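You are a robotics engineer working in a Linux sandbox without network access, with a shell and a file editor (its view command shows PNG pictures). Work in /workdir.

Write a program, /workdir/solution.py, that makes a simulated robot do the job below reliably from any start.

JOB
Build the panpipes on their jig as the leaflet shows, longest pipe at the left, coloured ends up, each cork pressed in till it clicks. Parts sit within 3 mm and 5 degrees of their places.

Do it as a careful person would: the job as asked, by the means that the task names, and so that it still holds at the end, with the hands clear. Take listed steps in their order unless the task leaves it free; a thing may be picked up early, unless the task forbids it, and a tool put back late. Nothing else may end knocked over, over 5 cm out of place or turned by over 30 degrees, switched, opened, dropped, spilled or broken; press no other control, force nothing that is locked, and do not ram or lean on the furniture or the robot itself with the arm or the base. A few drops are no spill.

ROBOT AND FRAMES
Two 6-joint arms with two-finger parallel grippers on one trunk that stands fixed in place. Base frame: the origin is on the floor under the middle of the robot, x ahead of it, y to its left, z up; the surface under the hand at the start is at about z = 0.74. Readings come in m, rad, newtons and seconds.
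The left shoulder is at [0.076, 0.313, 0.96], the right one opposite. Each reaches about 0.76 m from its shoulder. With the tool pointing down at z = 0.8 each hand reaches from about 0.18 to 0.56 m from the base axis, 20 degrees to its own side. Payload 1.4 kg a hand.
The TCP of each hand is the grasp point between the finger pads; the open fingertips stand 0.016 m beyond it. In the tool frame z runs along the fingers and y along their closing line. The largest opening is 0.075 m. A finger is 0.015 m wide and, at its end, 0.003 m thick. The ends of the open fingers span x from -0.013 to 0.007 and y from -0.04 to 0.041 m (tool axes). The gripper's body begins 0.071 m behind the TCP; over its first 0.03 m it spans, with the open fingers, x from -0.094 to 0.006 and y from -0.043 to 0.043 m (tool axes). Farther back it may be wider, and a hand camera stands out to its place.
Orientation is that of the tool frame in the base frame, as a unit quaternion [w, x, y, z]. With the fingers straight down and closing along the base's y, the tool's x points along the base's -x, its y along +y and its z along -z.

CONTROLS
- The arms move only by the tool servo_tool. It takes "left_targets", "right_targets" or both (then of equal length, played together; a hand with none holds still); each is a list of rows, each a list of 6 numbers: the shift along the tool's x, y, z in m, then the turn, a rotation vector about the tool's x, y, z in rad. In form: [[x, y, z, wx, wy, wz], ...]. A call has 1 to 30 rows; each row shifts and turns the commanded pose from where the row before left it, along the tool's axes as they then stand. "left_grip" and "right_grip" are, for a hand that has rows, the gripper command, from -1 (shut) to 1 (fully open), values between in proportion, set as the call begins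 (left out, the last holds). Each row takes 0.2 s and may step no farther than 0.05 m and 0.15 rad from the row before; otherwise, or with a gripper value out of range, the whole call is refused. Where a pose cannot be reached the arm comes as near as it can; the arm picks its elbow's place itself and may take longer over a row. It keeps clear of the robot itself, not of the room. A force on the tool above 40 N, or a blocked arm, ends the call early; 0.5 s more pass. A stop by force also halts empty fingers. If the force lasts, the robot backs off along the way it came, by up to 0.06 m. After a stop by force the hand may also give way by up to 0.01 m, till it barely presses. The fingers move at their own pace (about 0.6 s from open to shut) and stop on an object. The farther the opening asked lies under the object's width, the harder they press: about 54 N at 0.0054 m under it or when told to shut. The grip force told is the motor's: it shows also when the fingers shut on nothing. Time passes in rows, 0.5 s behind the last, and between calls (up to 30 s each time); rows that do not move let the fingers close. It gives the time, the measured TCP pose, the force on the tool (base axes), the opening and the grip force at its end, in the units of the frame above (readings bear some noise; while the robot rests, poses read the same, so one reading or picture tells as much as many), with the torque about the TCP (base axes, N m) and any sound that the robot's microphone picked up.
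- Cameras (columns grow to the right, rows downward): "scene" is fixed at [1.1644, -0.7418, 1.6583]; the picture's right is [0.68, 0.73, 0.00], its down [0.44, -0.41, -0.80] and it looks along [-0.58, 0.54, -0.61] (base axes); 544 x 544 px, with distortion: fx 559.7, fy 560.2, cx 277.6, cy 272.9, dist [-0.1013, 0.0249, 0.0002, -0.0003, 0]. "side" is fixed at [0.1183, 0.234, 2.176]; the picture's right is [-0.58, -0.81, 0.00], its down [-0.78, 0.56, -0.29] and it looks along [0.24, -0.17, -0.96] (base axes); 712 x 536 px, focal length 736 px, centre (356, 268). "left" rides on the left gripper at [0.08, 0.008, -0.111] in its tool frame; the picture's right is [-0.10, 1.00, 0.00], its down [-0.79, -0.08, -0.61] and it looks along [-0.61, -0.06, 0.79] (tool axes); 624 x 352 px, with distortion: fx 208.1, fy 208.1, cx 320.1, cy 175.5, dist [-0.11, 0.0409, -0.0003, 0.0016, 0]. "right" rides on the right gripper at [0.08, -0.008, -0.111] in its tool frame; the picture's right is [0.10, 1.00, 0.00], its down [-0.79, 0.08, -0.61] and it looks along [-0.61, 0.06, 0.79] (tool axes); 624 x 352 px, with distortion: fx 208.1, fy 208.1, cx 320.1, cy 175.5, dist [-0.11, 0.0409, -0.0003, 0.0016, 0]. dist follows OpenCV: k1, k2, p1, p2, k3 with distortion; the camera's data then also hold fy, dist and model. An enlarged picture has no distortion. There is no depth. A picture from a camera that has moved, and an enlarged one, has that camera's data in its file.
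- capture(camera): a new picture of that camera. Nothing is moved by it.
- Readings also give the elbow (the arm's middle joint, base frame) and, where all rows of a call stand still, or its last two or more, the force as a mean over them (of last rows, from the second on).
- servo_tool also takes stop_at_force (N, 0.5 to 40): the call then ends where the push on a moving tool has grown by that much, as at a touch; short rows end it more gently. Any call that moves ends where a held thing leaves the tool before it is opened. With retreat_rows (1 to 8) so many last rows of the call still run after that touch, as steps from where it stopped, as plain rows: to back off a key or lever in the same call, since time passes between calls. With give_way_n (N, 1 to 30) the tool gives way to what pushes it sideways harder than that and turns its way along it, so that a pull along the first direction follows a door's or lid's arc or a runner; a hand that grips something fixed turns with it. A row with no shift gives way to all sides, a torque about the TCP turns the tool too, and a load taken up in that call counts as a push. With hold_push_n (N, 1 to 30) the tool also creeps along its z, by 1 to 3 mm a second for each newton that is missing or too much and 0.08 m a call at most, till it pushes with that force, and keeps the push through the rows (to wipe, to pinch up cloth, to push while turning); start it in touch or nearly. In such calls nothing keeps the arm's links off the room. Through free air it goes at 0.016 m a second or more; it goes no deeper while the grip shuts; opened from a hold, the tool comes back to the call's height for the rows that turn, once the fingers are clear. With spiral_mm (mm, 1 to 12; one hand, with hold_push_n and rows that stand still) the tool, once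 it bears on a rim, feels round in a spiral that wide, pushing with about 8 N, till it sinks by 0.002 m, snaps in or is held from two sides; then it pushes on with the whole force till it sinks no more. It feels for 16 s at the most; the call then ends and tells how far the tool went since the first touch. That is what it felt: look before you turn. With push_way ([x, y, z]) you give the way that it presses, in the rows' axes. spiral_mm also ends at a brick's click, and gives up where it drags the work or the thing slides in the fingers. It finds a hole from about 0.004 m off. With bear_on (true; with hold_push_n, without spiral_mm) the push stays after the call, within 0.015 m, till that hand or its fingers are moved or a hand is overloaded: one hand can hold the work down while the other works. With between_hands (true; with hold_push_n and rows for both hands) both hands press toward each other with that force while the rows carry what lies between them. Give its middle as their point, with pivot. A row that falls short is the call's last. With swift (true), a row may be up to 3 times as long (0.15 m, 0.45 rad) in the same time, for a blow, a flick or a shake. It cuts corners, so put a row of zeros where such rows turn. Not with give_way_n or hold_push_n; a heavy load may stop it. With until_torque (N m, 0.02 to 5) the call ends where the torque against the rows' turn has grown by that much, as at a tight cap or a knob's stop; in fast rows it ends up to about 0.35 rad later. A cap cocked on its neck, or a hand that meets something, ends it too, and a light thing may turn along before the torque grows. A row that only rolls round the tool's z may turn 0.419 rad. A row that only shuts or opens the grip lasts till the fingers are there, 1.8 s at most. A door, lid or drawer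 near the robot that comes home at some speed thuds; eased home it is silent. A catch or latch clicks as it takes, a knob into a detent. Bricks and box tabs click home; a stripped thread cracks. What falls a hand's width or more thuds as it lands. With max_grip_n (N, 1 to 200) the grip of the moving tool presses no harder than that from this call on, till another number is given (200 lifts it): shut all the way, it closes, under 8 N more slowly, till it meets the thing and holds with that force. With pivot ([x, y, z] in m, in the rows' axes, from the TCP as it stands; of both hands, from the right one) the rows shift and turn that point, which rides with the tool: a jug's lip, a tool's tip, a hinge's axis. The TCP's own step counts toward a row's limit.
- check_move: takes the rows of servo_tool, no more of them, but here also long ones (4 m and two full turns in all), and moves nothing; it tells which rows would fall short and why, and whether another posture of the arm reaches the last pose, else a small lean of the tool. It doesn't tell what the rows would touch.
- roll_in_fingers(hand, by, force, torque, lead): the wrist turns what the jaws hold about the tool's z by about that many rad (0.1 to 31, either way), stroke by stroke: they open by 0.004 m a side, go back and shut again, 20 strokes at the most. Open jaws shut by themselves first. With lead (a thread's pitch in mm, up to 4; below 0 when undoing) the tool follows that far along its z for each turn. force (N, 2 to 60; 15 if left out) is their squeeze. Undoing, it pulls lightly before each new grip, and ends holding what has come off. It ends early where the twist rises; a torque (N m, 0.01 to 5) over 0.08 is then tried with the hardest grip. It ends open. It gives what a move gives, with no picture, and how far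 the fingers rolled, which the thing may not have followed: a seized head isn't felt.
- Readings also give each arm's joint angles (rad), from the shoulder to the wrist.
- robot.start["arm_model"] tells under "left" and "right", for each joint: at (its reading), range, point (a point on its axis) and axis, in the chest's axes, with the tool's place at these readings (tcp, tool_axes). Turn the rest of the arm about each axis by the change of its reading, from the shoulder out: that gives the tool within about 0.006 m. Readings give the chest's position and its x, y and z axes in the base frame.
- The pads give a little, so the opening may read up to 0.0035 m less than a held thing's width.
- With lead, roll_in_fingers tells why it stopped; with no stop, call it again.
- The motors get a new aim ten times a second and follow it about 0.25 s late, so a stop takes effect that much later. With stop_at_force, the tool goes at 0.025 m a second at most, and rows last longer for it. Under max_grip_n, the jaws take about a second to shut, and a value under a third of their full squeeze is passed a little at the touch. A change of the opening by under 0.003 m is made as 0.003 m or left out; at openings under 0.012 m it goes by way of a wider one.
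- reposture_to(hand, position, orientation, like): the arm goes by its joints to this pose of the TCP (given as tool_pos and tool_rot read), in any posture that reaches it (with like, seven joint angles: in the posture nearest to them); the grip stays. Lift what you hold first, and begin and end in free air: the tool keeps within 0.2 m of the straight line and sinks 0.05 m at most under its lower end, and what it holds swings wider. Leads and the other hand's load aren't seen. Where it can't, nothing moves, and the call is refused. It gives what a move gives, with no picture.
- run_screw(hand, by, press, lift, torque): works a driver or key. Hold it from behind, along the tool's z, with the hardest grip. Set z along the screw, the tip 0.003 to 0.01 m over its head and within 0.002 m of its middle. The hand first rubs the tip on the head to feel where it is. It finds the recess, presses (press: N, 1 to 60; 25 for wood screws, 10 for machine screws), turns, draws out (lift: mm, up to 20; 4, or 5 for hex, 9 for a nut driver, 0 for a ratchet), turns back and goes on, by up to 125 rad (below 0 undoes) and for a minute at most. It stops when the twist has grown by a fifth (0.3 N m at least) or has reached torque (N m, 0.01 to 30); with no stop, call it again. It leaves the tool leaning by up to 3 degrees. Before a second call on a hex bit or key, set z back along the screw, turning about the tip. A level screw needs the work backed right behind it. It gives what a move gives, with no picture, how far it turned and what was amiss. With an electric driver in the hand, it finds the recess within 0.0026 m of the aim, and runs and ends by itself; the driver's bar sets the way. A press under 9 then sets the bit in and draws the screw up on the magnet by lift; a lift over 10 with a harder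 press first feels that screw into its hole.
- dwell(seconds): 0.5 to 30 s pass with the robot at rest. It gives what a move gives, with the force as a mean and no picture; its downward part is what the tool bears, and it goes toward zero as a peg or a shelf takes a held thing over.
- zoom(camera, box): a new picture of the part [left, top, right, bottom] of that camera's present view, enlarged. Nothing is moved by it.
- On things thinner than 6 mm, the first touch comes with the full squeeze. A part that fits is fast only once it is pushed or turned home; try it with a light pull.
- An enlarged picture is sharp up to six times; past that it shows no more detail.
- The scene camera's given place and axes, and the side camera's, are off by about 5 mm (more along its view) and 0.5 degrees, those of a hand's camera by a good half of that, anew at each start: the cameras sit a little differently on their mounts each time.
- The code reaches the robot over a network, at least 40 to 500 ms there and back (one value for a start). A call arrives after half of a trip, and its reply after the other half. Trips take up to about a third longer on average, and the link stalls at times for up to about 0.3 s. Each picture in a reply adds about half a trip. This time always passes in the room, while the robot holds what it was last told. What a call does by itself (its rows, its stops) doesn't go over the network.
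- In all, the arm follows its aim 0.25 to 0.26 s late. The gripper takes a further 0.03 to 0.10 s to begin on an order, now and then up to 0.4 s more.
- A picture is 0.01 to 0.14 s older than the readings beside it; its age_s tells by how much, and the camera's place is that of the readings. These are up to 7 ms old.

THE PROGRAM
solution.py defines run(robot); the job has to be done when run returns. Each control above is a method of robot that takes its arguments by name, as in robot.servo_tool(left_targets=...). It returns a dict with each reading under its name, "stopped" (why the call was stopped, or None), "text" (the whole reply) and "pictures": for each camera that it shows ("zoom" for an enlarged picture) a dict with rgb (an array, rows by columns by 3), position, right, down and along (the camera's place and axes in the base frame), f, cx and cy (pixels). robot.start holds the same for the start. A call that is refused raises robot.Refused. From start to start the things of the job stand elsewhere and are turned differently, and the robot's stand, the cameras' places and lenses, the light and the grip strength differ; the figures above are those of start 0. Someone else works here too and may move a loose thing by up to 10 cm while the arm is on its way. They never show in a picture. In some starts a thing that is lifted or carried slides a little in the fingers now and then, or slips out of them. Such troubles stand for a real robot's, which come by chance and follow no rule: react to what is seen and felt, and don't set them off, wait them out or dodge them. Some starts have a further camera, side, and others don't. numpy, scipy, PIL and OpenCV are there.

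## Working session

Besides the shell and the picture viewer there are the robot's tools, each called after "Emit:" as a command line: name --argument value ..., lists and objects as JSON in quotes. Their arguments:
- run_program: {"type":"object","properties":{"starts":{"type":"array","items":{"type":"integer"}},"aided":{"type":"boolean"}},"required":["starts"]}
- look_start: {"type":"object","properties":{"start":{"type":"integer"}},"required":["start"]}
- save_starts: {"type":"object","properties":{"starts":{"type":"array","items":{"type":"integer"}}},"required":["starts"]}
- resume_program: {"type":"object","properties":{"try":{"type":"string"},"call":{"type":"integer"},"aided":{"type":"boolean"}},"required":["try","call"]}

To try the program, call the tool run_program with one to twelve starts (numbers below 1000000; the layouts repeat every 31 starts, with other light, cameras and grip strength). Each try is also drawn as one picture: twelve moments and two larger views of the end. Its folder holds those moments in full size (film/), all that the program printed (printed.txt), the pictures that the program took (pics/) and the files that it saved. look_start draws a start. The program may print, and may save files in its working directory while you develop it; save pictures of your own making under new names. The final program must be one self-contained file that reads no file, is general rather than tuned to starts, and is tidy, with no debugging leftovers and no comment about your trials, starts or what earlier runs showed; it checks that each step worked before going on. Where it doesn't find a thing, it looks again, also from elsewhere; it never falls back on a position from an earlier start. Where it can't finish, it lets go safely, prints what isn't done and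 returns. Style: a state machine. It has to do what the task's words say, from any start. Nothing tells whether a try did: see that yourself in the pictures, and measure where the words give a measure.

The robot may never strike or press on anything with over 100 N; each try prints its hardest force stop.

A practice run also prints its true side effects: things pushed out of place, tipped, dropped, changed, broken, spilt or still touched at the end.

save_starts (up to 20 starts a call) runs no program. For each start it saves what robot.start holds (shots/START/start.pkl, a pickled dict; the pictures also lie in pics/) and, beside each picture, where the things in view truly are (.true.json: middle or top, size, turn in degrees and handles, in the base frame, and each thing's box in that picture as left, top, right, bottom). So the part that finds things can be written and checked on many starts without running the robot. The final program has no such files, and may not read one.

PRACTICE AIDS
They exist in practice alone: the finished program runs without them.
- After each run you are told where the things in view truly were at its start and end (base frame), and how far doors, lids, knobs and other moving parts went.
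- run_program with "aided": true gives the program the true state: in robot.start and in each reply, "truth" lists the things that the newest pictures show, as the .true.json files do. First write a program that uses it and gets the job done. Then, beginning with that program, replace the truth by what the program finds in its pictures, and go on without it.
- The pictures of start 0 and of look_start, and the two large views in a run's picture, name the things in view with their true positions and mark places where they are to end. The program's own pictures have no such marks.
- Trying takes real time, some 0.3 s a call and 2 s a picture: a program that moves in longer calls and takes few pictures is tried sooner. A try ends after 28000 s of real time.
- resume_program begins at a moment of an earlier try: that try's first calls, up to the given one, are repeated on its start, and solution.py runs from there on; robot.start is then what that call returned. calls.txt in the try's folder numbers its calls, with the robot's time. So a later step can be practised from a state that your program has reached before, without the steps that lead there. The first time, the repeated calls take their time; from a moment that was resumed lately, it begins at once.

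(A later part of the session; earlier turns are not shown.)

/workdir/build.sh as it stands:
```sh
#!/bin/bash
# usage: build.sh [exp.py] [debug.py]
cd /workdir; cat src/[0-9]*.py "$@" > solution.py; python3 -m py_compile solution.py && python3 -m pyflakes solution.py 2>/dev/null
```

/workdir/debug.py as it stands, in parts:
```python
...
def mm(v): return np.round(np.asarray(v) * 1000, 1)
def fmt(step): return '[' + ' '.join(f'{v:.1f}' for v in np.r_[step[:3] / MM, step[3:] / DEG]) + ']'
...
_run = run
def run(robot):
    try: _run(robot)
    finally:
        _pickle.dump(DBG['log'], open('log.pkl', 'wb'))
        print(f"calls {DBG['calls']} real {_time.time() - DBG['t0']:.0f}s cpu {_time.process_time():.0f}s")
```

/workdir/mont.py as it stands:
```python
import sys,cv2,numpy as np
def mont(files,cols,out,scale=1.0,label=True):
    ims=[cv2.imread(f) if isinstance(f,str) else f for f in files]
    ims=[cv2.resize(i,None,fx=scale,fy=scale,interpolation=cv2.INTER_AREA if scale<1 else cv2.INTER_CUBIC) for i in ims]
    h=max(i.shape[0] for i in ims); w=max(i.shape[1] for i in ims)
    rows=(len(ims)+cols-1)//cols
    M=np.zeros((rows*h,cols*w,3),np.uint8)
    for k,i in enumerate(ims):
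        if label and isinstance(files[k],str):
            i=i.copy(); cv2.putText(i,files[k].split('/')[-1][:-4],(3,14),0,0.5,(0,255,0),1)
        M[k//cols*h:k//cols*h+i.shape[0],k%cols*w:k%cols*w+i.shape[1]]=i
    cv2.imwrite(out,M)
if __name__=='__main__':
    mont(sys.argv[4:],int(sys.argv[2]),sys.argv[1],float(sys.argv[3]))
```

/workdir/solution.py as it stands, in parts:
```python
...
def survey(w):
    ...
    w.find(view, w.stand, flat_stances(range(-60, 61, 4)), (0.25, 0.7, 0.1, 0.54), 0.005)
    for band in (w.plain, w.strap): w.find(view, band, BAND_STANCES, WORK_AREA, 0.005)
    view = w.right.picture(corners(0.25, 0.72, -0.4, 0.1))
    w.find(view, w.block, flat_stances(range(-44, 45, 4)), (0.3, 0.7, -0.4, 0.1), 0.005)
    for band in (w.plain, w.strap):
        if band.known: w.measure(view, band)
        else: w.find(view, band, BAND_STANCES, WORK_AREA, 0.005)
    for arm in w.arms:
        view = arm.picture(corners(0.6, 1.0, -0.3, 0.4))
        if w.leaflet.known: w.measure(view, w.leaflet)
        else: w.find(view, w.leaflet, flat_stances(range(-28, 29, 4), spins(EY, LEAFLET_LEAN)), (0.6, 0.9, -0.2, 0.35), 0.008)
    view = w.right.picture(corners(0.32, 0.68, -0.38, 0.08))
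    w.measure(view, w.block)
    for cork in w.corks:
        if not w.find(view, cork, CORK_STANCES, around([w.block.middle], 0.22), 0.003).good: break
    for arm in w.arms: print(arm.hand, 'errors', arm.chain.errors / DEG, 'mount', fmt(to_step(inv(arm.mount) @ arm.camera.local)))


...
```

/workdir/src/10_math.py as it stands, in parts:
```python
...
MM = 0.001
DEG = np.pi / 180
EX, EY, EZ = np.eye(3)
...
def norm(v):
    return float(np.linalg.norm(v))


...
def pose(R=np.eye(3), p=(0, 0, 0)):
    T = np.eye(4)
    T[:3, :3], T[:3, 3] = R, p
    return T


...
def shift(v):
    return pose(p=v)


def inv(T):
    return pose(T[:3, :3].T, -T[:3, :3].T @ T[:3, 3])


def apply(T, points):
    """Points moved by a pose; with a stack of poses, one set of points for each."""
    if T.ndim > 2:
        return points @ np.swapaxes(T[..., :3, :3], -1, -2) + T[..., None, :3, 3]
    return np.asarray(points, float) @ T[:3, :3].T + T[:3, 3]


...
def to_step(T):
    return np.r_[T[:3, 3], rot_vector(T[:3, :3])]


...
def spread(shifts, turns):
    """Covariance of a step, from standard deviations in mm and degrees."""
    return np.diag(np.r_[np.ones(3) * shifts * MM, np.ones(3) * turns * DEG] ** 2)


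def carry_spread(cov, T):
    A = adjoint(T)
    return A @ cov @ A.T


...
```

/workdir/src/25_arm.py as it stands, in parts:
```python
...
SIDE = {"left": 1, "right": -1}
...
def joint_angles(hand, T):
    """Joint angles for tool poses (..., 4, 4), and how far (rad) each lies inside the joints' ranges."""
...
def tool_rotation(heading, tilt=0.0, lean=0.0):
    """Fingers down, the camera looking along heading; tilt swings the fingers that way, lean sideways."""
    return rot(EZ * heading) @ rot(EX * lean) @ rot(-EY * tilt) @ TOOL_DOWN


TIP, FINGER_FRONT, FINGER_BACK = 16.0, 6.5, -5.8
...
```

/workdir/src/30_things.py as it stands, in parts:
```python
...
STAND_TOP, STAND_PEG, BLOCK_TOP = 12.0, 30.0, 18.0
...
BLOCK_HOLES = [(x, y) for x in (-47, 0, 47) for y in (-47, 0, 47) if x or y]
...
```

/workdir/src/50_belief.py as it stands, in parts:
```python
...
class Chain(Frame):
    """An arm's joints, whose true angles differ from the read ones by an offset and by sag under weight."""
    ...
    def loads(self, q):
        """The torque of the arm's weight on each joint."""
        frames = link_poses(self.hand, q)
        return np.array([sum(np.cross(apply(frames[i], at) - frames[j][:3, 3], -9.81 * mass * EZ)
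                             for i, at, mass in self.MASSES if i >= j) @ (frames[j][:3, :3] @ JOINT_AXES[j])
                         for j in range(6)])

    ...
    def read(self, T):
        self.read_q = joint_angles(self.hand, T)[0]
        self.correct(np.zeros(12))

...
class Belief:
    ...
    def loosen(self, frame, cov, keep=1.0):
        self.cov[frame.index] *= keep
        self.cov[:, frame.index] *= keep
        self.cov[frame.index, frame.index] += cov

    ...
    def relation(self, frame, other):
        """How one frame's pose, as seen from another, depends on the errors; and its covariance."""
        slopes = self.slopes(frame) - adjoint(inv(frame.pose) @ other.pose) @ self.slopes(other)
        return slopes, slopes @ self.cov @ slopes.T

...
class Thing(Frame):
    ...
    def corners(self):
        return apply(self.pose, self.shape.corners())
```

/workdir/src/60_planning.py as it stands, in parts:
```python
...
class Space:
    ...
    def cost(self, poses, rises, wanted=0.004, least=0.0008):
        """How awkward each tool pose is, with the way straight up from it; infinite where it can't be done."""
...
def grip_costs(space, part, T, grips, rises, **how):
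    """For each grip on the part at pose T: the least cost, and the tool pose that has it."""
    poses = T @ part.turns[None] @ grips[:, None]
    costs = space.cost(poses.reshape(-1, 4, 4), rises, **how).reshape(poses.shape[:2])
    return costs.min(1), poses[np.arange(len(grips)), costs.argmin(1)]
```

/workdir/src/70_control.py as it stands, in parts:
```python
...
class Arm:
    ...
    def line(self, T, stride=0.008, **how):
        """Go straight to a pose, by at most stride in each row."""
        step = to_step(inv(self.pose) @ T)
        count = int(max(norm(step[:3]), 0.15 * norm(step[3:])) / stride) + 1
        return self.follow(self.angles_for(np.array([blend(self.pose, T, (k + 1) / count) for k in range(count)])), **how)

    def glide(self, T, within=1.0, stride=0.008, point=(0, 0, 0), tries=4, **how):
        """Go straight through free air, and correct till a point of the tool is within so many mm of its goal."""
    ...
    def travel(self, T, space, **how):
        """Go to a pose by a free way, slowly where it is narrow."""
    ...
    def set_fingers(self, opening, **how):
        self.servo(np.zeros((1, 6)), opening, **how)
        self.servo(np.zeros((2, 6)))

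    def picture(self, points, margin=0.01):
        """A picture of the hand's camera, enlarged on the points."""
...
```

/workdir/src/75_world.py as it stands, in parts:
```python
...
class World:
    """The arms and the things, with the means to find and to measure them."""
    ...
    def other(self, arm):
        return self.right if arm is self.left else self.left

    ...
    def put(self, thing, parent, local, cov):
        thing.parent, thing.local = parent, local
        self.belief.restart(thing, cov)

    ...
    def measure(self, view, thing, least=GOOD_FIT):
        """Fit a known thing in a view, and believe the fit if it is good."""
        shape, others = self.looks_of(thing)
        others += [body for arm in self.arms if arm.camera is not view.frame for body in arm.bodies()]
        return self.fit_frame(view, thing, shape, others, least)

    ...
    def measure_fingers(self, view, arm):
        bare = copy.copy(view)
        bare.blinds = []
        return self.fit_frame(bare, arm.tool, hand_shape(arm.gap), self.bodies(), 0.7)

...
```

View /workdir/v/a.png

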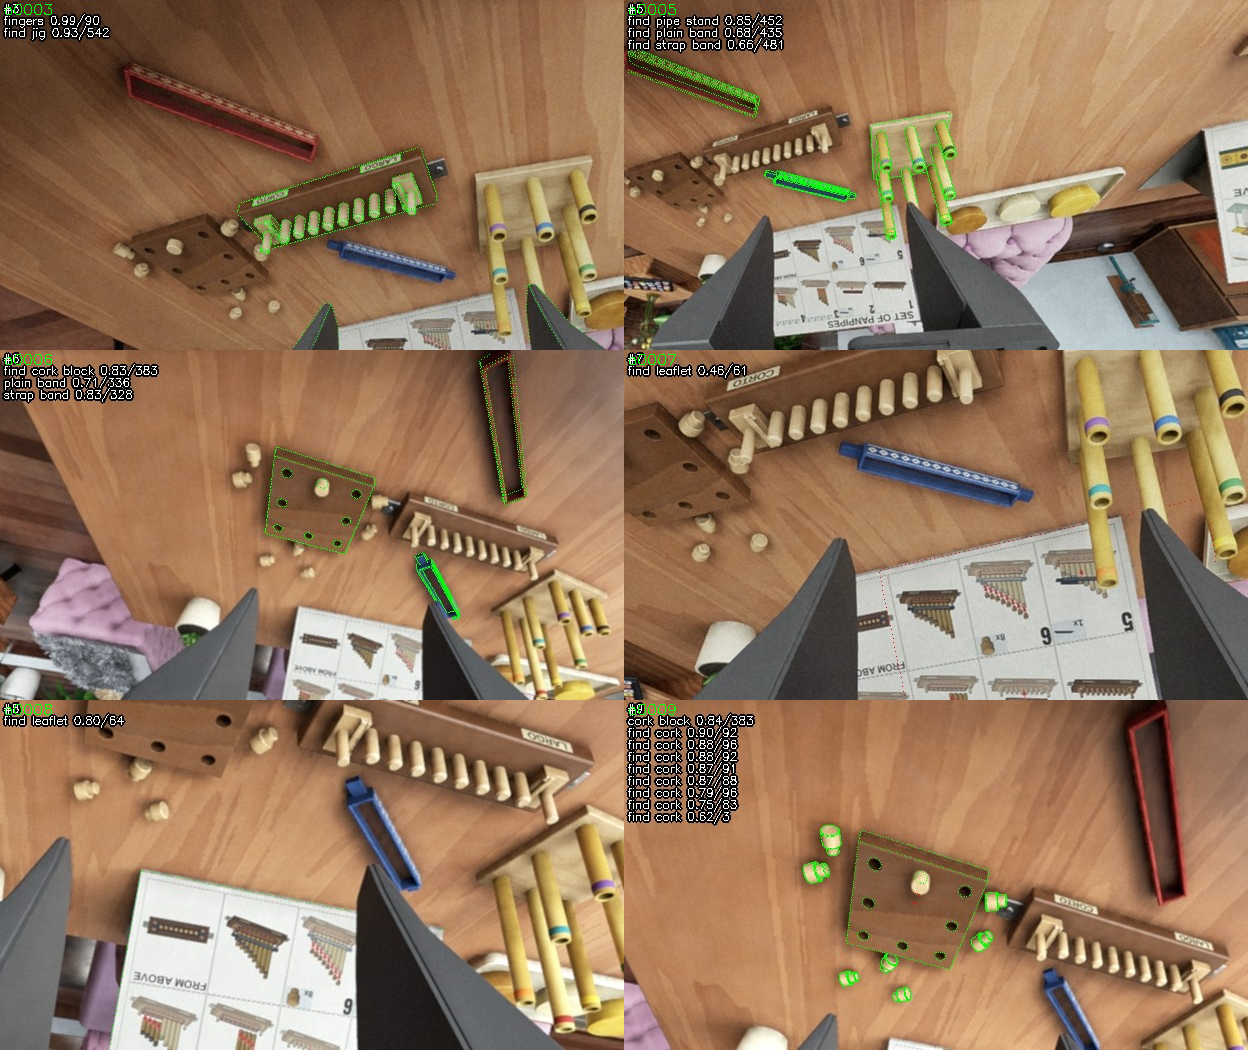

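```bash
cd /workdir; cat runs/010_start0/calls.txt | cut -c1-200 | head -5; python3 - <<'EOF'
s=open('exp.py').read()
s=s[:s.index('def run(robot)')]
s=s.replace("view = arm.picture(corners(0.6, 1.0, -0.3, 0.4))","view = arm.picture(np.vstack([corners(0.6, 1.0, -0.3, 0.4), corners(0.8, 0.9, -0.3, 0.4) + EZ * 0.26]))")
s=s.replace('''    for cork in w.corks:
        if not w.find''','''    corks = list(w.corks)
    for hole in BLOCK_HOLES:
        cork = corks[0]
        w.put(cork, w.block, shift(np.r_[hole, BLOCK_TOP] * MM), spread((0.4, 0.4, 0.2), (0.5, 0.5, 0.01)))
        if w.measure(view, cork, 0.7).good: corks.pop(0)
        else: cork.local = None
    for cork in corks:
        if not w.find''')
open('survey.py','w').write(s)
EOF
cat > skills.py <<'EOF'


def raised(T, height):
    return shift(EZ * height) @ T


def fingertips(arm):
    return apply(arm.pose, np.array([(x, e * (arm.gap / 2 + 4), z) for e in (-1, 1) for x, z in ((6, TIP), (-20, -2))]) * MM)


def plan(w, part, seat, arms=None):
    best = (np.inf,)
    for arm in arms or w.arms:
        a, A = grip_costs(w.space(arm, part.width + 9, [part], other_arm=False), part, part.pose, part.grips, (0, 0.02, 0.045))
        b, B = grip_costs(w.space(arm, part.width + 5, [part], other_arm=False), part, seat, part.grips, (0, part.entry / 2, part.entry + 0.02))
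        c = a + b + part.prices
        k = c.argmin()
        if c[k] < best[0]: best = (c[k], arm, inv(part.pose) @ A[k], k, B[k])
    print('plan', part.name, best[0], best[1].hand, 'grip', best[3], 'tool z', (part.pose @ best[2])[:3, 2], '>', best[4][:3, 2])
    return best[1], best[2]


def park(w, arm):
    T = pose(tool_rotation(SIDE[arm.hand] * 20 * DEG, 15 * DEG), (0.25, 0.42 * SIDE[arm.hand], 1.02))
    if norm(arm.pose[:3, 3] - T[:3, 3]) > 0.03: arm.travel(T, w.space(arm))


def pick(w, arm, part, hold, force=25):
    opening = part.width + 9
    park(w, w.other(arm))
    arm.travel(raised(part.pose @ hold, 0.04), w.space(arm, max(opening, arm.gap)), opening=opening, max_grip_n=200)
    view = arm.picture(np.vstack([part.corners(), fingertips(arm)]))
    w.measure_fingers(view, arm)
    if part.parent: w.measure(view, part.parent)
    w.measure(view, part)
    arm.glide(raised(part.pose @ hold, 0.024), 0.7)
    view = arm.picture(np.vstack([part.corners(), fingertips(arm)]))
    w.measure_fingers(view, arm)
    w.measure(view, part)
    arm.glide(raised(part.pose @ hold, 0.008), 0.7, 0.005)
    arm.glide(part.pose @ hold, 0.7, 0.004)
    print('  at grip: err', fmt(to_step(inv(part.pose @ hold) @ arm.pose)), 'force', arm.force)
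    before = arm.pose
    arm.set_fingers(0, max_grip_n=force)
    print('  shut: gap', arm.reply[arm.hand + '_finger_gap'], 'grip', arm.reply[arm.hand + '_finger_force'], 'moved', fmt(to_step(inv(before) @ arm.pose)), 'force', arm.force)
    local = inv(arm.pose) @ part.pose
    w.put(part, arm.tool, local, carry_spread(spread((0.8, 0.6, 0.8), (0.7, 1.5, 1.0)), inv(local)))
    arm.load = part
    start = arm.pose
    for h in (0.5, 1.0):
        arm.glide(raised(start, h * 0.045), 1.5, 0.006, tries=1)
        print('  lift', fmt(to_step(inv(raised(start, h * 0.045)) @ arm.pose)), 'force', arm.force, 'gap', arm.gap)
    view = arm.picture(np.vstack([part.corners(), fingertips(arm)]))
    w.measure_fingers(view, arm)
    w.measure(view, part)
    print('  in hand: moved by', fmt(to_step(part.local @ inv(local))))


def carry(w, arm, part, seat_of, hover, looks):
    hold = inv(part.local)
    space = w.space(arm, part.width + 5, load=False)
    poses = seat_of() @ part.turns @ hold
    costs = space.cost(poses, (0, part.entry / 2, part.entry + 0.02), least=-0.002)
    turn = part.turns[costs.argmin()]
    def goal(h): return raised(seat_of() @ turn @ inv(part.local), h)
    arm.travel(goal(part.entry + hover[0]), w.space(arm))
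    for h in hover[1:] + [None]:
        w.belief.loosen(part, carry_spread(spread(0.1, 0.1), inv(part.local)))
        looks()
        print('  part vs seat', fmt(to_step(inv(seat_of()) @ part.pose @ inv(turn))), 'sd', fmt(np.sqrt(np.diag(w.belief.relation(part, w.jig)[1]))))
        if h is not None: arm.glide(goal(part.entry + h), 0.5, 0.004, point=part.local[:3, 3])
    return goal, turn


def release(w, arm, part, parent, local):
    before = arm.pose
    arm.set_fingers(part.width + 6, max_grip_n=200)
    print('  opened: gap', arm.gap, 'moved', fmt(to_step(inv(before) @ arm.pose)), 'force', arm.force)
    arm.load = None
    w.put(part, parent, local, spread(0.4, 0.4))
    arm.glide(raised(arm.pose, 0.035), 3, tries=1)


def descend(w, arm, part, goal, heights):
    for h in heights:
        stopped = arm.line(goal(h), 0.003)
        print(f'  down to {h * 1000:.0f}: err', mm(apply(arm.pose, part.local[:3, 3]) - apply(goal(h), part.local[:3, 3])), 'force', arm.force, stopped or '')
EOF
cat > exp.py <<'EOF'


def run(robot):
    w = World(robot)
    survey(w)
    for part in [w.plain] + [w.pipes[k] for k in (3, 2, 1, 0)]:
        seat_of = lambda: w.jig.pose @ part.seat
        arm, hold = plan(w, part, seat_of())
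        pick(w, arm, part, hold)
        def looks():
            view = arm.picture(np.vstack([part.corners(), apply(seat_of(), part.shape.corners() * [3, 3 if part in w.pipes else 1, 0])]))
            w.measure(view, w.jig); w.measure(view, part)
        goal, turn = carry(w, arm, part, seat_of, [0.012, 0.005], looks)
        descend(w, arm, part, goal, [part.entry + 0.002, part.entry - 0.003, part.entry - 0.008, part.entry / 3, 0.002, -0.001])
        looks()
        release(w, arm, part, w.jig, part.seat @ turn)
        looks()
    park(w, arm)
EOF
./build.sh survey.py skills.py exp.py debug.py
```

```text
1 3.2 s servo_tool
2 6.9 s servo_tool
3 7.0 s zoom
4 8.2 s zoom
5 8.7 s zoom
```

Emit:
run_program --starts '[0]'

```text
start 0: the program ran to its end; ended at 312 s after 194 calls; force stops 0; side effects: none; picture: runs/011_start0/film.png
truly, at the start (base frame, m): plain band middle [0.327, 0.029, 0.748], turned 47.0 degrees; strap band middle [0.598, 0.108, 0.748], turned -131.0 degrees; cane pipe middle [0.612, 0.31, 0.838], turned -98.0 degrees; cane pipe middle [0.605, 0.258, 0.829], turned -98.0 degrees; cane pipe middle [0.619, 0.361, 0.821], turned -98.0 degrees; cane pipe middle [0.568, 0.369, 0.81], turned -98.0 degrees; cane pipe middle [0.554, 0.266, 0.804], turned -98.0 degrees; cane pipe middle [0.509, 0.324, 0.797], turned -98.0 degrees; cane pipe middle [0.502, 0.273, 0.792], turned -98.0 degrees; cane pipe middle [0.516, 0.376, 0.788], turned -98.0 degrees; tuning cork middle [0.45, -0.077, 0.749], turned 116.0 degrees; tuning cork middle [0.443, -0.16, 0.76], turned -90.0 degrees; tuning cork middle [0.439, -0.252, 0.749], turned 9.0 degrees; tuning cork middle [0.504, -0.071, 0.749], turned 151.0 degrees; tuning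 cork middle [0.477, -0.263, 0.749], turned 122.0 degrees; tuning cork middle [0.635, -0.143, 0.749], turned -48.0 degrees
truly, at the end (base frame, m): plain band middle [0.298, 0.088, 0.748], turned 48.0 degrees; strap band middle [0.598, 0.108, 0.748], turned -131.0 degrees; cane pipe middle [0.46, 0.154, 0.846], turned -171.0 degrees; cane pipe middle [0.46, 0.132, 0.837], turned 180.0 degrees; cane pipe middle [0.426, 0.262, 0.75], turned 53.0 degrees; cane pipe middle [0.46, 0.09, 0.819], turned 0.0 degrees; cane pipe middle [0.554, 0.266, 0.804], turned -98.0 degrees; cane pipe middle [0.509, 0.324, 0.797], turned -98.0 degrees; cane pipe middle [0.502, 0.273, 0.792], turned -98.0 degrees; cane pipe middle [0.516, 0.376, 0.788], turned -98.0 degrees; tuning cork middle [0.45, -0.077, 0.749], turned 116.0 degrees; tuning cork middle [0.443, -0.16, 0.76], turned -90.0 degrees; tuning cork middle [0.439, -0.252, 0.749], turned 9.0 degrees; tuning cork middle [0.504, -0.071, 0.749], turned 151.0 degrees; tuning cork middle [0.477, -0.263, 0.749], turned 122.0 degrees; tuning cork middle [0.635, -0.143, 0.749], turned -48.0 degrees
.3 0.1 0.2 0.1 0.2 0.9]
  opened: gap 24 moved [1.1 -1.1 1.1 0.0 -0.1 -0.1] force [ 1.1 -1.   1.3]
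   #156 jig 0.93/212 [0.2 -0.7 -0.7 -0.3 -0.2 0.1] sd[0.1 0.5 0.6 0.1 0.2 0.1]
   #156 pipe 2 0.96/168 [-1.1 -0.4 2.8 -0.6 0.7 0.0] sd[0.4 0.1 0.4 0.0 0.2 0.4]
plan pipe 1 0.3333333333333333 left grip 13 tool z [ 0.49 -0.07 -0.87] > [ 0.09 -0.49 -0.87]
   #158 fingers 0.96/132 [0.2 0.2 -0.0 -0.0 0.0 0.0] sd[0.1 0.0 0.2 0.1 0.1 0.1]
   #158 pipe stand 0.93/188 [1.0 0.8 0.5 -0.1 -0.5 0.2] sd[0.2 0.2 0.2 0.1 0.1 0.1]
   #158 pipe 1 0.95/169 [-0.1 0.0 -0.2 -0.0 0.1 0.0] sd[0.4 0.1 0.3 0.1 0.2 0.2]
   #162 fingers 0.97/132 [-0.0 -0.1 -0.1 0.0 0.0 -0.0] sd[0.1 0.0 0.2 0.1 0.1 0.1]
   #162 pipe 1 0.95/185 [-0.5 -0.8 0.1 -0.0 0.3 -0.0] sd[0.3 0.1 0.4 0.1 0.1 0.3]
  at grip: err [-0.5 -0.4 0.3 -0.1 -0.3 -0.1] force [-1.1 -0.1 -0.8]
  shut: gap 0.0173 grip 21.3 moved [-0.6 0.0 -0.6 0.0 0.1 0.1] force [ 0.   1.  -0.2]
  lift [-1.1 0.3 -0.8 -0.0 -0.1 -0.0] force [-4.5 -0.6 -1.4] gap 17
  lift [1.7 -0.6 0.6 -0.0 -0.1 -0.0] force [-3.9  0.7 -1.5] gap 17
   #175 fingers 0.92/117 [0.0 0.7 -0.0 -0.1 0.0 0.1] sd[0.1 0.0 0.2 0.1 0.1 0.1]
   #175 pipe 1 0.94/156 [-0.3 -0.3 0.4 -0.3 0.3 0.2] sd[0.3 0.1 0.3 0.1 0.2 0.9]
  in hand: moved by [-0.7 0.4 -0.1 0.1 0.3 -0.3]
   #177 jig 0.88/218 [0.4 -1.8 -1.2 -0.3 -0.4 -0.1] sd[0.1 0.6 0.7 0.2 0.2 0.1]
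   #177 pipe 1 0.94/127 [0.5 -0.2 -0.3 0.2 -0.1 -0.1] sd[0.3 0.1 0.3 0.1 0.2 0.9]
  part vs seat [0.7 0.0 46.6 0.2 0.9 0.2] sd [0.7 0.3 0.9 0.2 0.2 0.9]
   #182 jig 0.89/219 [1.0 -0.8 -1.5 -0.3 -0.4 -0.1] sd[0.1 0.6 0.7 0.2 0.2 0.1]
   #182 pipe 1 0.92/130 [0.6 0.0 0.3 0.1 -0.1 -0.0] sd[0.2 0.1 0.2 0.1 0.1 0.9]
  part vs seat [0.5 -0.6 37.8 0.0 0.1 -0.0] sd [0.6 0.3 0.8 0.2 0.2 0.9]
  down to 32: err [-1.2 -0.9 -0.1] force [ 2.8 -0.2  0.5] 
  down to 27: err [-0.9 -0.5  0.6] force [ 2.1 -0.1  0.8] 
  down to 22: err [-0.9 -0.1  1.2] force [0.6 0.7 0.7] 
  down to 10: err [-0.5 -0.7  0.8] force [1.3 0.1 0.6] 
  down to 2: err [0.2 0.  1.5] force [ 1.  -1.1 -0.4] 
  down to -1: err [ 1.1 -1.3  3.4] force [ 1.8 -1.   5. ] 
   #189 jig 0.91/231 [1.2 -0.3 -1.6 -0.2 -0.3 0.1] sd[0.1 0.5 0.6 0.2 0.2 0.1]
   #189 pipe 1 0.83/115 [0.0 -0.3 -0.5 -0.0 0.2 -0.0] sd[0.3 0.1 0.2 0.1 0.2 0.9]
  opened: gap 24 moved [-0.2 -0.0 0.0 -0.0 0.1 0.2] force [ 0.4 -0.3  1.1]
   #193 jig 0.88/213 [0.5 -0.9 -0.7 -0.3 -0.3 -0.1] sd[0.1 0.5 0.6 0.1 0.2 0.1]
   #193 pipe 1 0.96/144 [-0.9 -0.1 3.4 -1.1 0.9 -0.0] sd[0.6 0.1 0.4 0.0 0.2 0.4]
calls 194 real 321s cpu 27s
```

```bash
cd /workdir; sed -n '/^plan plain/,/^plan pipe 2/p' runs/011_start0/printed.txt | grep -v fingers | cut -c1-130
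```

```text
plan plain band 0.17138057715217658 left grip 24 tool z [ 0.18  0.19 -0.97] > [-0.   -0.26 -0.97]
   #12 plain band 0.03/310 BAD [-10.8 -1.3 19.2 -0.1 2.6 -0.3] sd[0.3 0.4 0.8 0.4 0.6 0.2]
   #17 plain band 0.03/301 BAD [-10.4 -1.2 16.3 -0.0 2.3 -0.0] sd[0.3 0.3 0.8 0.4 0.6 0.2]
  at grip: err [0.1 1.0 0.0 -0.7 -0.0 0.1] force [-1.5  2.6  5.6]
  shut: gap 0.0 grip 30.6 moved [0.8 -3.8 -0.1 1.2 0.1 -0.3] force [-0.6  0.5  2. ]
  lift [1.5 -3.7 3.4 1.0 0.3 -0.4] force [ 0.4 -0.9 -2. ] gap 0
  lift [-0.6 0.0 -1.0 -0.0 0.2 -0.1] force [-0.8 -0.5 -2.4] gap 0
   #27 plain band 0.02/196 BAD [0.1 0.1 -0.1 -0.6 -0.1 -0.3] sd[0.3 0.3 0.8 0.7 0.7 0.3]
  in hand: moved by [-0.0 -0.0 -0.0 0.0 0.0 0.0]
   #29 jig 0.92/309 [-0.0 -1.4 0.4 0.3 -0.8 0.0] sd[0.1 0.3 0.5 0.3 0.2 0.1]
   #29 plain band 0.08/199 BAD [-0.7 0.8 -0.2 -0.0 0.2 0.9] sd[0.3 0.2 0.7 0.5 0.6 0.3]
  part vs seat [1.5 2.9 32.9 0.1 0.5 0.2] sd [0.7 0.9 1.0 1.5 0.8 1.0]
   #34 jig 0.91/297 [1.5 1.5 -0.5 0.0 -0.2 0.3] sd[0.1 0.3 0.4 0.2 0.2 0.1]
   #34 plain band 0.03/198 BAD [-0.0 0.1 -0.0 -0.7 0.0 0.1] sd[0.3 0.3 0.7 0.7 0.6 0.2]
  part vs seat [-0.2 -2.4 27.3 -0.3 0.1 -0.6] sd [0.7 0.9 0.9 1.5 0.8 1.0]
  down to 22: err [-1.9 -0.2 -0.6] force [ 1.9 -1.6  0.4] 
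  down to 17: err [-2.8  0.2  1.8] force [ 3.  -1.5  2. ] 
  down to 12: err [-2.2 -0.3  4. ] force [-2.8  2.5  6.8] 
  down to 7: err [-3.3 -0.5  7.9] force [-0.9  0.7 12.2] 
  down to 2: err [-4.4  0.3 10.4] force [-3.8  1.7 17.8] 
  down to -1: err [-6.9 -0.5  2.2] force [-1.2  0.9  3.8] 
   #41 jig 0.88/234 [0.9 1.6 0.0 0.0 -0.0 0.1] sd[0.1 0.2 0.3 0.2 0.1 0.1]
   #41 plain band 0.07/149 BAD [0.1 -0.3 -0.2 -1.4 -0.2 -0.5] sd[0.2 0.3 0.7 0.7 0.6 0.2]
  opened: gap 32 moved [0.7 -16.6 -1.7 3.7 0.5 -1.8] force [-0.5 -3.6  7.2]
   #45 jig 0.82/348 [-0.7 -0.9 1.1 -0.3 0.1 0.0] sd[0.1 0.3 0.4 0.2 0.2 0.1]
   #45 plain band 0.08/212 BAD [-1.1 0.3 -0.4 -0.0 0.1 0.1] sd[0.1 0.2 0.5 0.3 0.4 0.1]
plan pipe 4 0.18207029567513894 left grip 7 tool z [ 0.14 -0.22 -0.97] > [-0.05 -0.25 -0.97]
   #48 pipe stand 0.83/213 [0.5 -1.2 1.7 0.0 -0.3 -0.2] sd[0.2 0.2 0.2 0.1 0.1 0.1]
   #48 pipe 4 0.93/106 [-0.0 0.1 0.0 0.1 0.0 0.0] sd[0.1 0.1 0.3 0.1 0.1 0.1]
   #53 pipe 4 0.93/110 [-0.2 0.8 0.1 0.0 -0.0 0.0] sd[0.1 0.2 0.5 0.1 0.1 0.2]
  at grip: err [-0.2 -0.3 1.0 -0.1 0.3 0.1] force [-1.1 -0.8 -0.6]
  shut: gap 0.0172 grip 21.1 moved [0.5 -0.6 -1.8 -0.0 -0.3 0.1] force [-1.1 -0.9  0.8]
  lift [0.5 0.1 -0.8 0.4 0.0 0.1] force [-1.3 -0.5 -1.5] gap 17
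  lift [0.0 -0.2 -0.3 -0.1 -0.3 -0.2] force [-4. -2. -1.] gap 17
   #64 pipe 4 0.85/82 [-1.0 1.4 0.2 -0.3 0.2 -0.3] sd[0.1 0.1 0.4 0.1 0.1 0.9]
  in hand: moved by [-1.7 -0.8 -0.6 -0.3 0.0 0.2]
   #67 jig 0.91/368 [1.1 1.1 0.8 0.1 -0.3 -0.2] sd[0.1 0.1 0.3 0.1 0.2 0.0]
   #67 pipe 4 0.97/82 [-0.4 0.6 -0.1 0.1 0.1 0.0] sd[0.1 0.1 0.3 0.1 0.1 0.9]
  part vs seat [-3.4 -1.1 41.2 -0.3 0.6 0.4] sd [0.2 0.2 0.4 0.2 0.2 0.9]
   #72 jig 0.93/340 [0.1 0.3 -0.1 0.0 -0.1 0.0] sd[0.1 0.1 0.2 0.1 0.1 0.0]
   #72 pipe 4 0.95/81 [0.1 0.1 0.0 -0.1 -0.1 -0.1] sd[0.1 0.1 0.3 0.1 0.0 0.9]
  part vs seat [1.7 0.2 36.3 0.4 -0.1 -0.1] sd [0.2 0.2 0.4 0.2 0.1 0.9]
  down to 32: err [-0.7  0.7 -0.4] force [ 1.3 -1.8  1. ] 
  down to 27: err [-1.2 -0.5  0.8] force [-0.9  1.2  0. ] 
  down to 22: err [-0.4 -0.5  1.1] force [-0.8  0.1  0.4] 
  down to 10: err [-0.9 -0.4  1.6] force [-0.1  0.5  1.6] 
  down to 2: err [-0.6 -0.2  1.4] force [-0.1 -0.6  0.7] 
  down to -1: err [-0.9 -0.1  1.3] force [ 0.1 -0.1  1. ] 
   #79 jig 0.93/302 [0.5 0.4 0.1 -0.1 -0.1 0.0] sd[0.1 0.1 0.2 0.1 0.1 0.0]
   #79 pipe 4 0.95/78 [0.3 -0.4 -0.1 -0.1 -0.1 -0.0] sd[0.1 0.1 0.2 0.1 0.0 0.8]
  opened: gap 24 moved [-0.6 0.1 0.0 -0.0 -0.0 0.1] force [ 0.3 -0.6  0.8]
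   #83 jig 0.90/269 [-0.1 -0.0 0.2 -0.0 -0.1 -0.0] sd[0.1 0.1 0.2 0.1 0.1 0.0]
   #83 pipe 4 0.92/98 [0.0 0.5 -0.3 0.7 0.2 -0.0] sd[0.1 0.1 0.4 0.1 0.0 0.4]
plan pipe 3 0.3333333333333333 left grip 13 tool z [ 0.49 -0.07 -0.87] > [-0.09 -0.49 -0.87]
   #86 pipe stand 0.91/495 [0.4 1.2 0.1 0.1 -0.1 -0.2] sd[0.3 0.2 0.2 0.1 0.2 0.1]
   #86 pipe 3 0.95/170 [0.6 0.1 0.1 -0.0 -0.3 -0.1] sd[0.3 0.1 0.3 0.1 0.1 0.2]
   #91 pipe 3 0.96/168 [-0.2 2.5 -0.3 0.0 -0.0 0.0] sd[0.3 0.1 0.4 0.1 0.2 0.3]
  at grip: err [0.1 0.0 0.3 -0.1 0.1 -0.1] force [-4.2 -0.3 -0.8]
  shut: gap 0.0173 grip 20.8 moved [-0.1 -0.3 0.4 0.1 -0.1 0.2] force [ 1.7 -0.3  1.8]
  lift [-0.2 1.7 0.8 0.1 -0.0 0.2] force [-5.  -1.8 -0.6] gap 17
  lift [2.2 -0.8 2.0 0.1 0.1 0.3] force [ 1.6  0.7 -0.1] gap 17
   #102 pipe 3 0.94/133 [-0.3 0.1 -0.1 0.1 0.2 -0.0] sd[0.3 0.1 0.3 0.1 0.2 0.9]
  in hand: moved by [-0.1 -0.0 0.2 -0.1 0.2 0.1]
   #104 jig 0.84/301 [0.1 -2.4 -0.7 -0.6 -0.4 -0.1] sd[0.2 0.6 0.7 0.2 0.2 0.1]
   #104 pipe 3 0.78/113 [-0.5 -0.2 -0.3 -0.1 0.5 0.0] sd[0.4 0.1 0.2 0.1 0.2 0.9]
  part vs seat [1.5 3.0 45.6 1.1 0.7 0.7] sd [0.7 0.3 0.8 0.2 0.3 0.9]
   #109 jig 0.86/297 [1.3 0.6 -0.9 -0.1 -0.3 0.3] sd[0.1 0.5 0.6 0.2 0.2 0.1]
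   #109 pipe 3 0.80/116 [-0.7 -0.3 -0.3 0.0 0.4 -0.0] sd[0.4 0.1 0.2 0.1 0.2 0.9]
  part vs seat [-2.0 -0.3 34.8 0.4 0.6 -0.3] sd [0.6 0.3 0.7 0.2 0.3 0.9]
  down to 32: err [ 0.1 -0.6  0.3] force [ 2.7 -0.8  0.4] 
  down to 27: err [ 0.9 -0.7  3.5] force [ 3.7 -1.4  4.8] 
  down to 22: err [ 0.3 -4.2  7.6] force [ 2.7 -0.1  9.8] 
  down to 10: err [ -2.5 -21.1  16.1] force [-4.1  0.3 16.1] 
  down to 2: err [ -3.4 -25.5  19.5] force [-1.2  1.8 21.1] 
  down to -1: err [ -5.1 -26.3  21.4] force [-2.8  3.  23.2] 
   #116 jig 0.75/216 [-1.5 1.3 -2.8 0.2 0.1 -0.2] sd[0.1 0.6 0.6 0.2 0.2 0.1]
   #116 pipe 3 0.35/85 BAD [-0.2 -1.1 -0.1 -0.2 -0.0 -0.1] sd[0.4 0.2 0.2 0.1 0.2 0.9]
  opened: gap 24 moved [22.1 0.1 7.4 0.3 5.3 -0.7] force [-2.6  0.6 -0.5]
   #120 jig 0.82/279 [1.6 -2.9 0.7 -0.7 -0.2 0.2] sd[0.1 0.5 0.5 0.1 0.2 0.1]
   #120 pipe 3 0.48/139 BAD [0.3 1.4 -1.9 -2.0 -1.0 0.0] sd[0.6 0.1 0.5 0.1 0.2 0.4]
plan pipe 2 0.3333333333333333 left grip 13 tool z [ 0.49 -0.07 -0.87] > [-0.   -0.5  -0.87]
```

View /workdir/runs/011_start0/film.png

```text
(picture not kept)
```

```bash
cd /workdir; python3 mont.py v/a.png 2 1.3 runs/011_start0/o0{072,091,104,109,182,189}.jpg
```

```text
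(no output)
```

View /workdir/v/a.png

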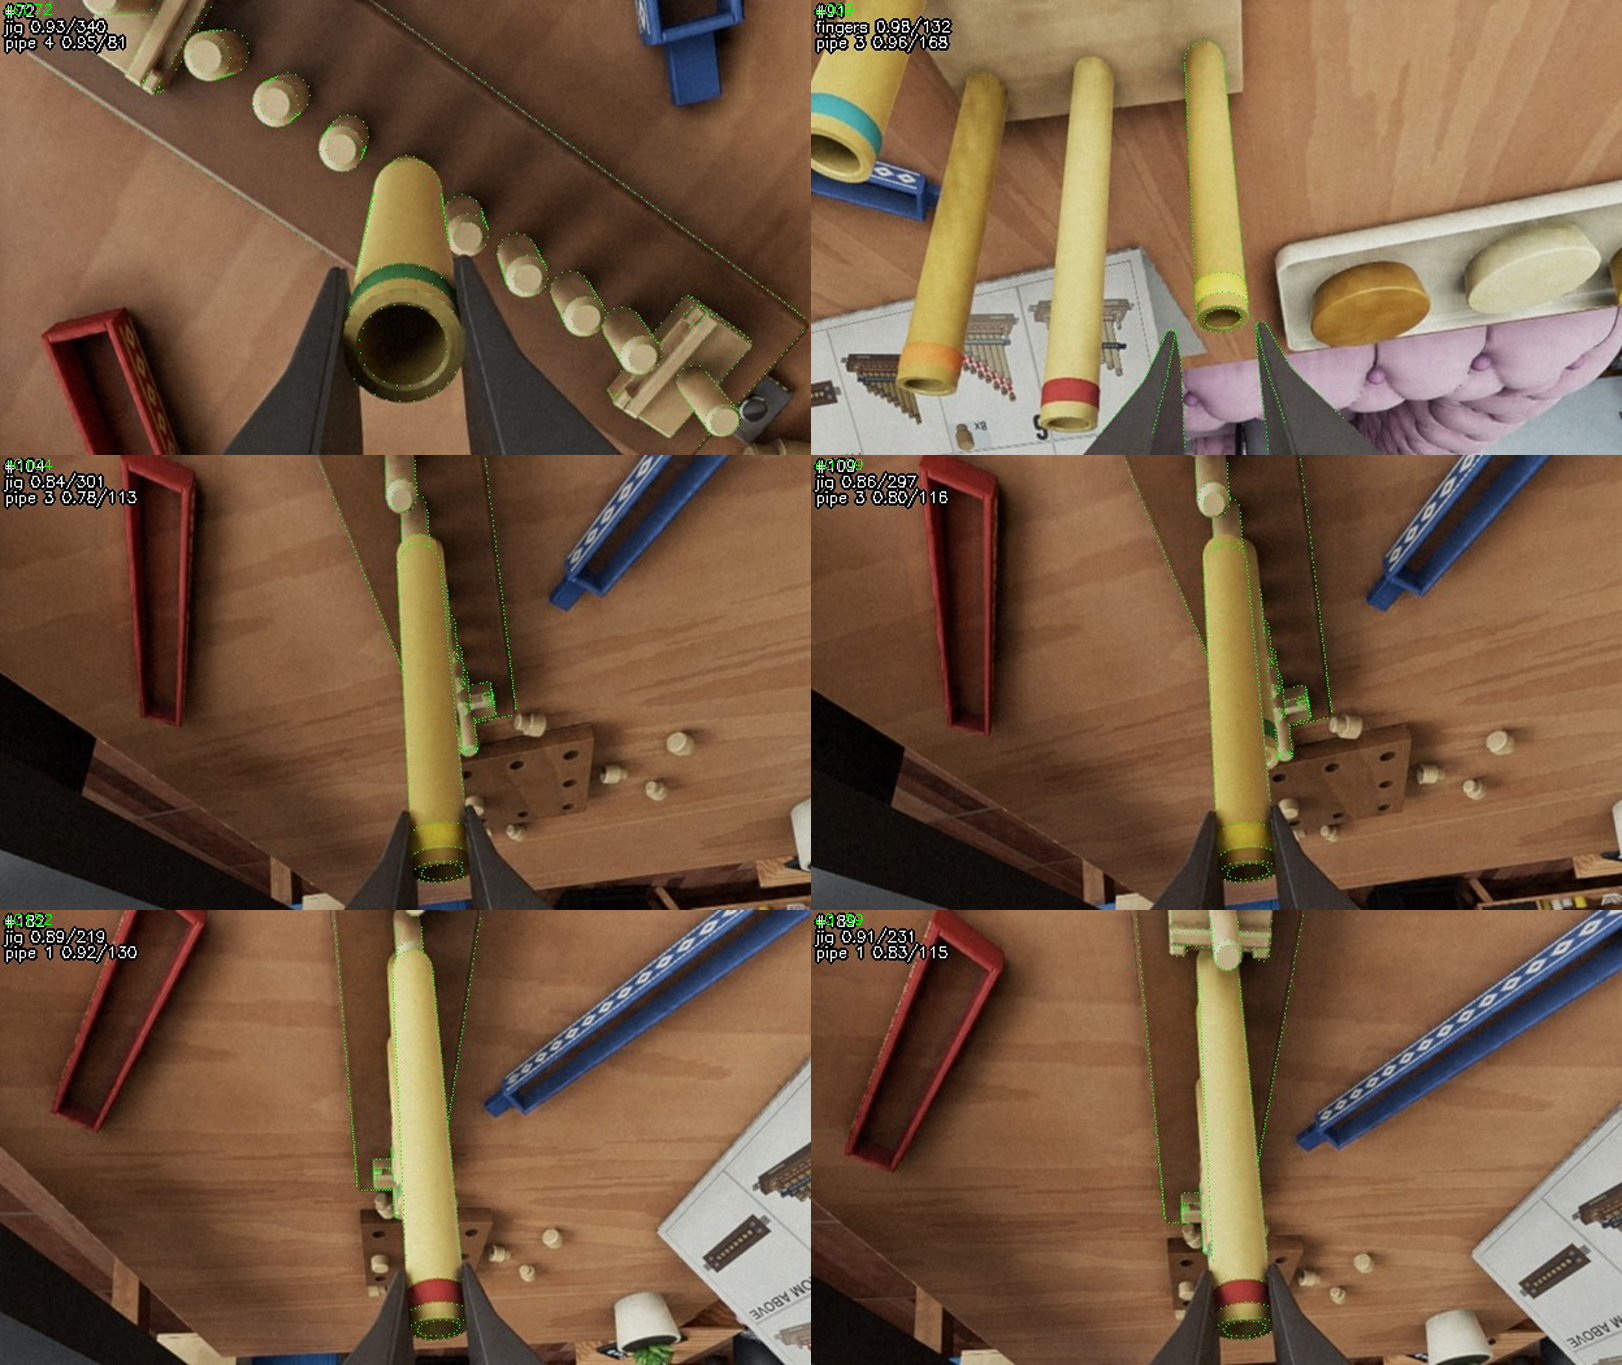

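```bash
cd /workdir; export OMP_NUM_THREADS=1; cat > t.py <<'EOF'
from dev import *
import matplotlib; matplotlib.use('Agg'); import matplotlib.pyplot as plt
L=[l for l in pickle.load(open(f'runs/{sys.argv[1]}/log.pkl','rb')) if l['hand']==sys.argv[2]]
qa=np.array([joint_angles(l['hand'],l['aim'])[0] for l in L]); qr=np.array([joint_angles(l['hand'],l['read'])[0] for l in L])
e=(qa-qr)/DEG; d=np.diff(qa,axis=0,prepend=qa[:1])/DEG; dr=np.diff(qr,axis=0,prepend=qr[:1])/DEG
ok=np.array([np.abs(l['force']).max()<5 for l in L])
fig,ax=plt.subplots(3,6,figsize=(18,9))
ch=Chain(sys.argv[2]); ld=np.array([ch.loads(q) for q in qr])
for j in range(6):
    ax[0,j].plot(np.arcsinh(d[ok,j]/0.1),e[ok,j],'.'); ax[0,j].set_title(f'j{j} e vs asinh(d/.1)')
    ax[1,j].plot(np.array([l['n'] for l in L])[ok],e[ok,j],'.-')
    ax[2,j].scatter(ld[ok,j],e[ok,j],c=np.sign(dr[ok,j]),s=8)
plt.tight_layout(); plt.savefig('v/a.png',dpi=80)
EOF
python3 t.py 011_start0 left
```

```text
Traceback (most recent call last):
  File "/workdir/t.py", line 2, in <module>
    import matplotlib; matplotlib.use('Agg'); import matplotlib.pyplot as plt
    ^^^^^^^^^^^^^^^^^
ModuleNotFoundError: No module named 'matplotlib'
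```

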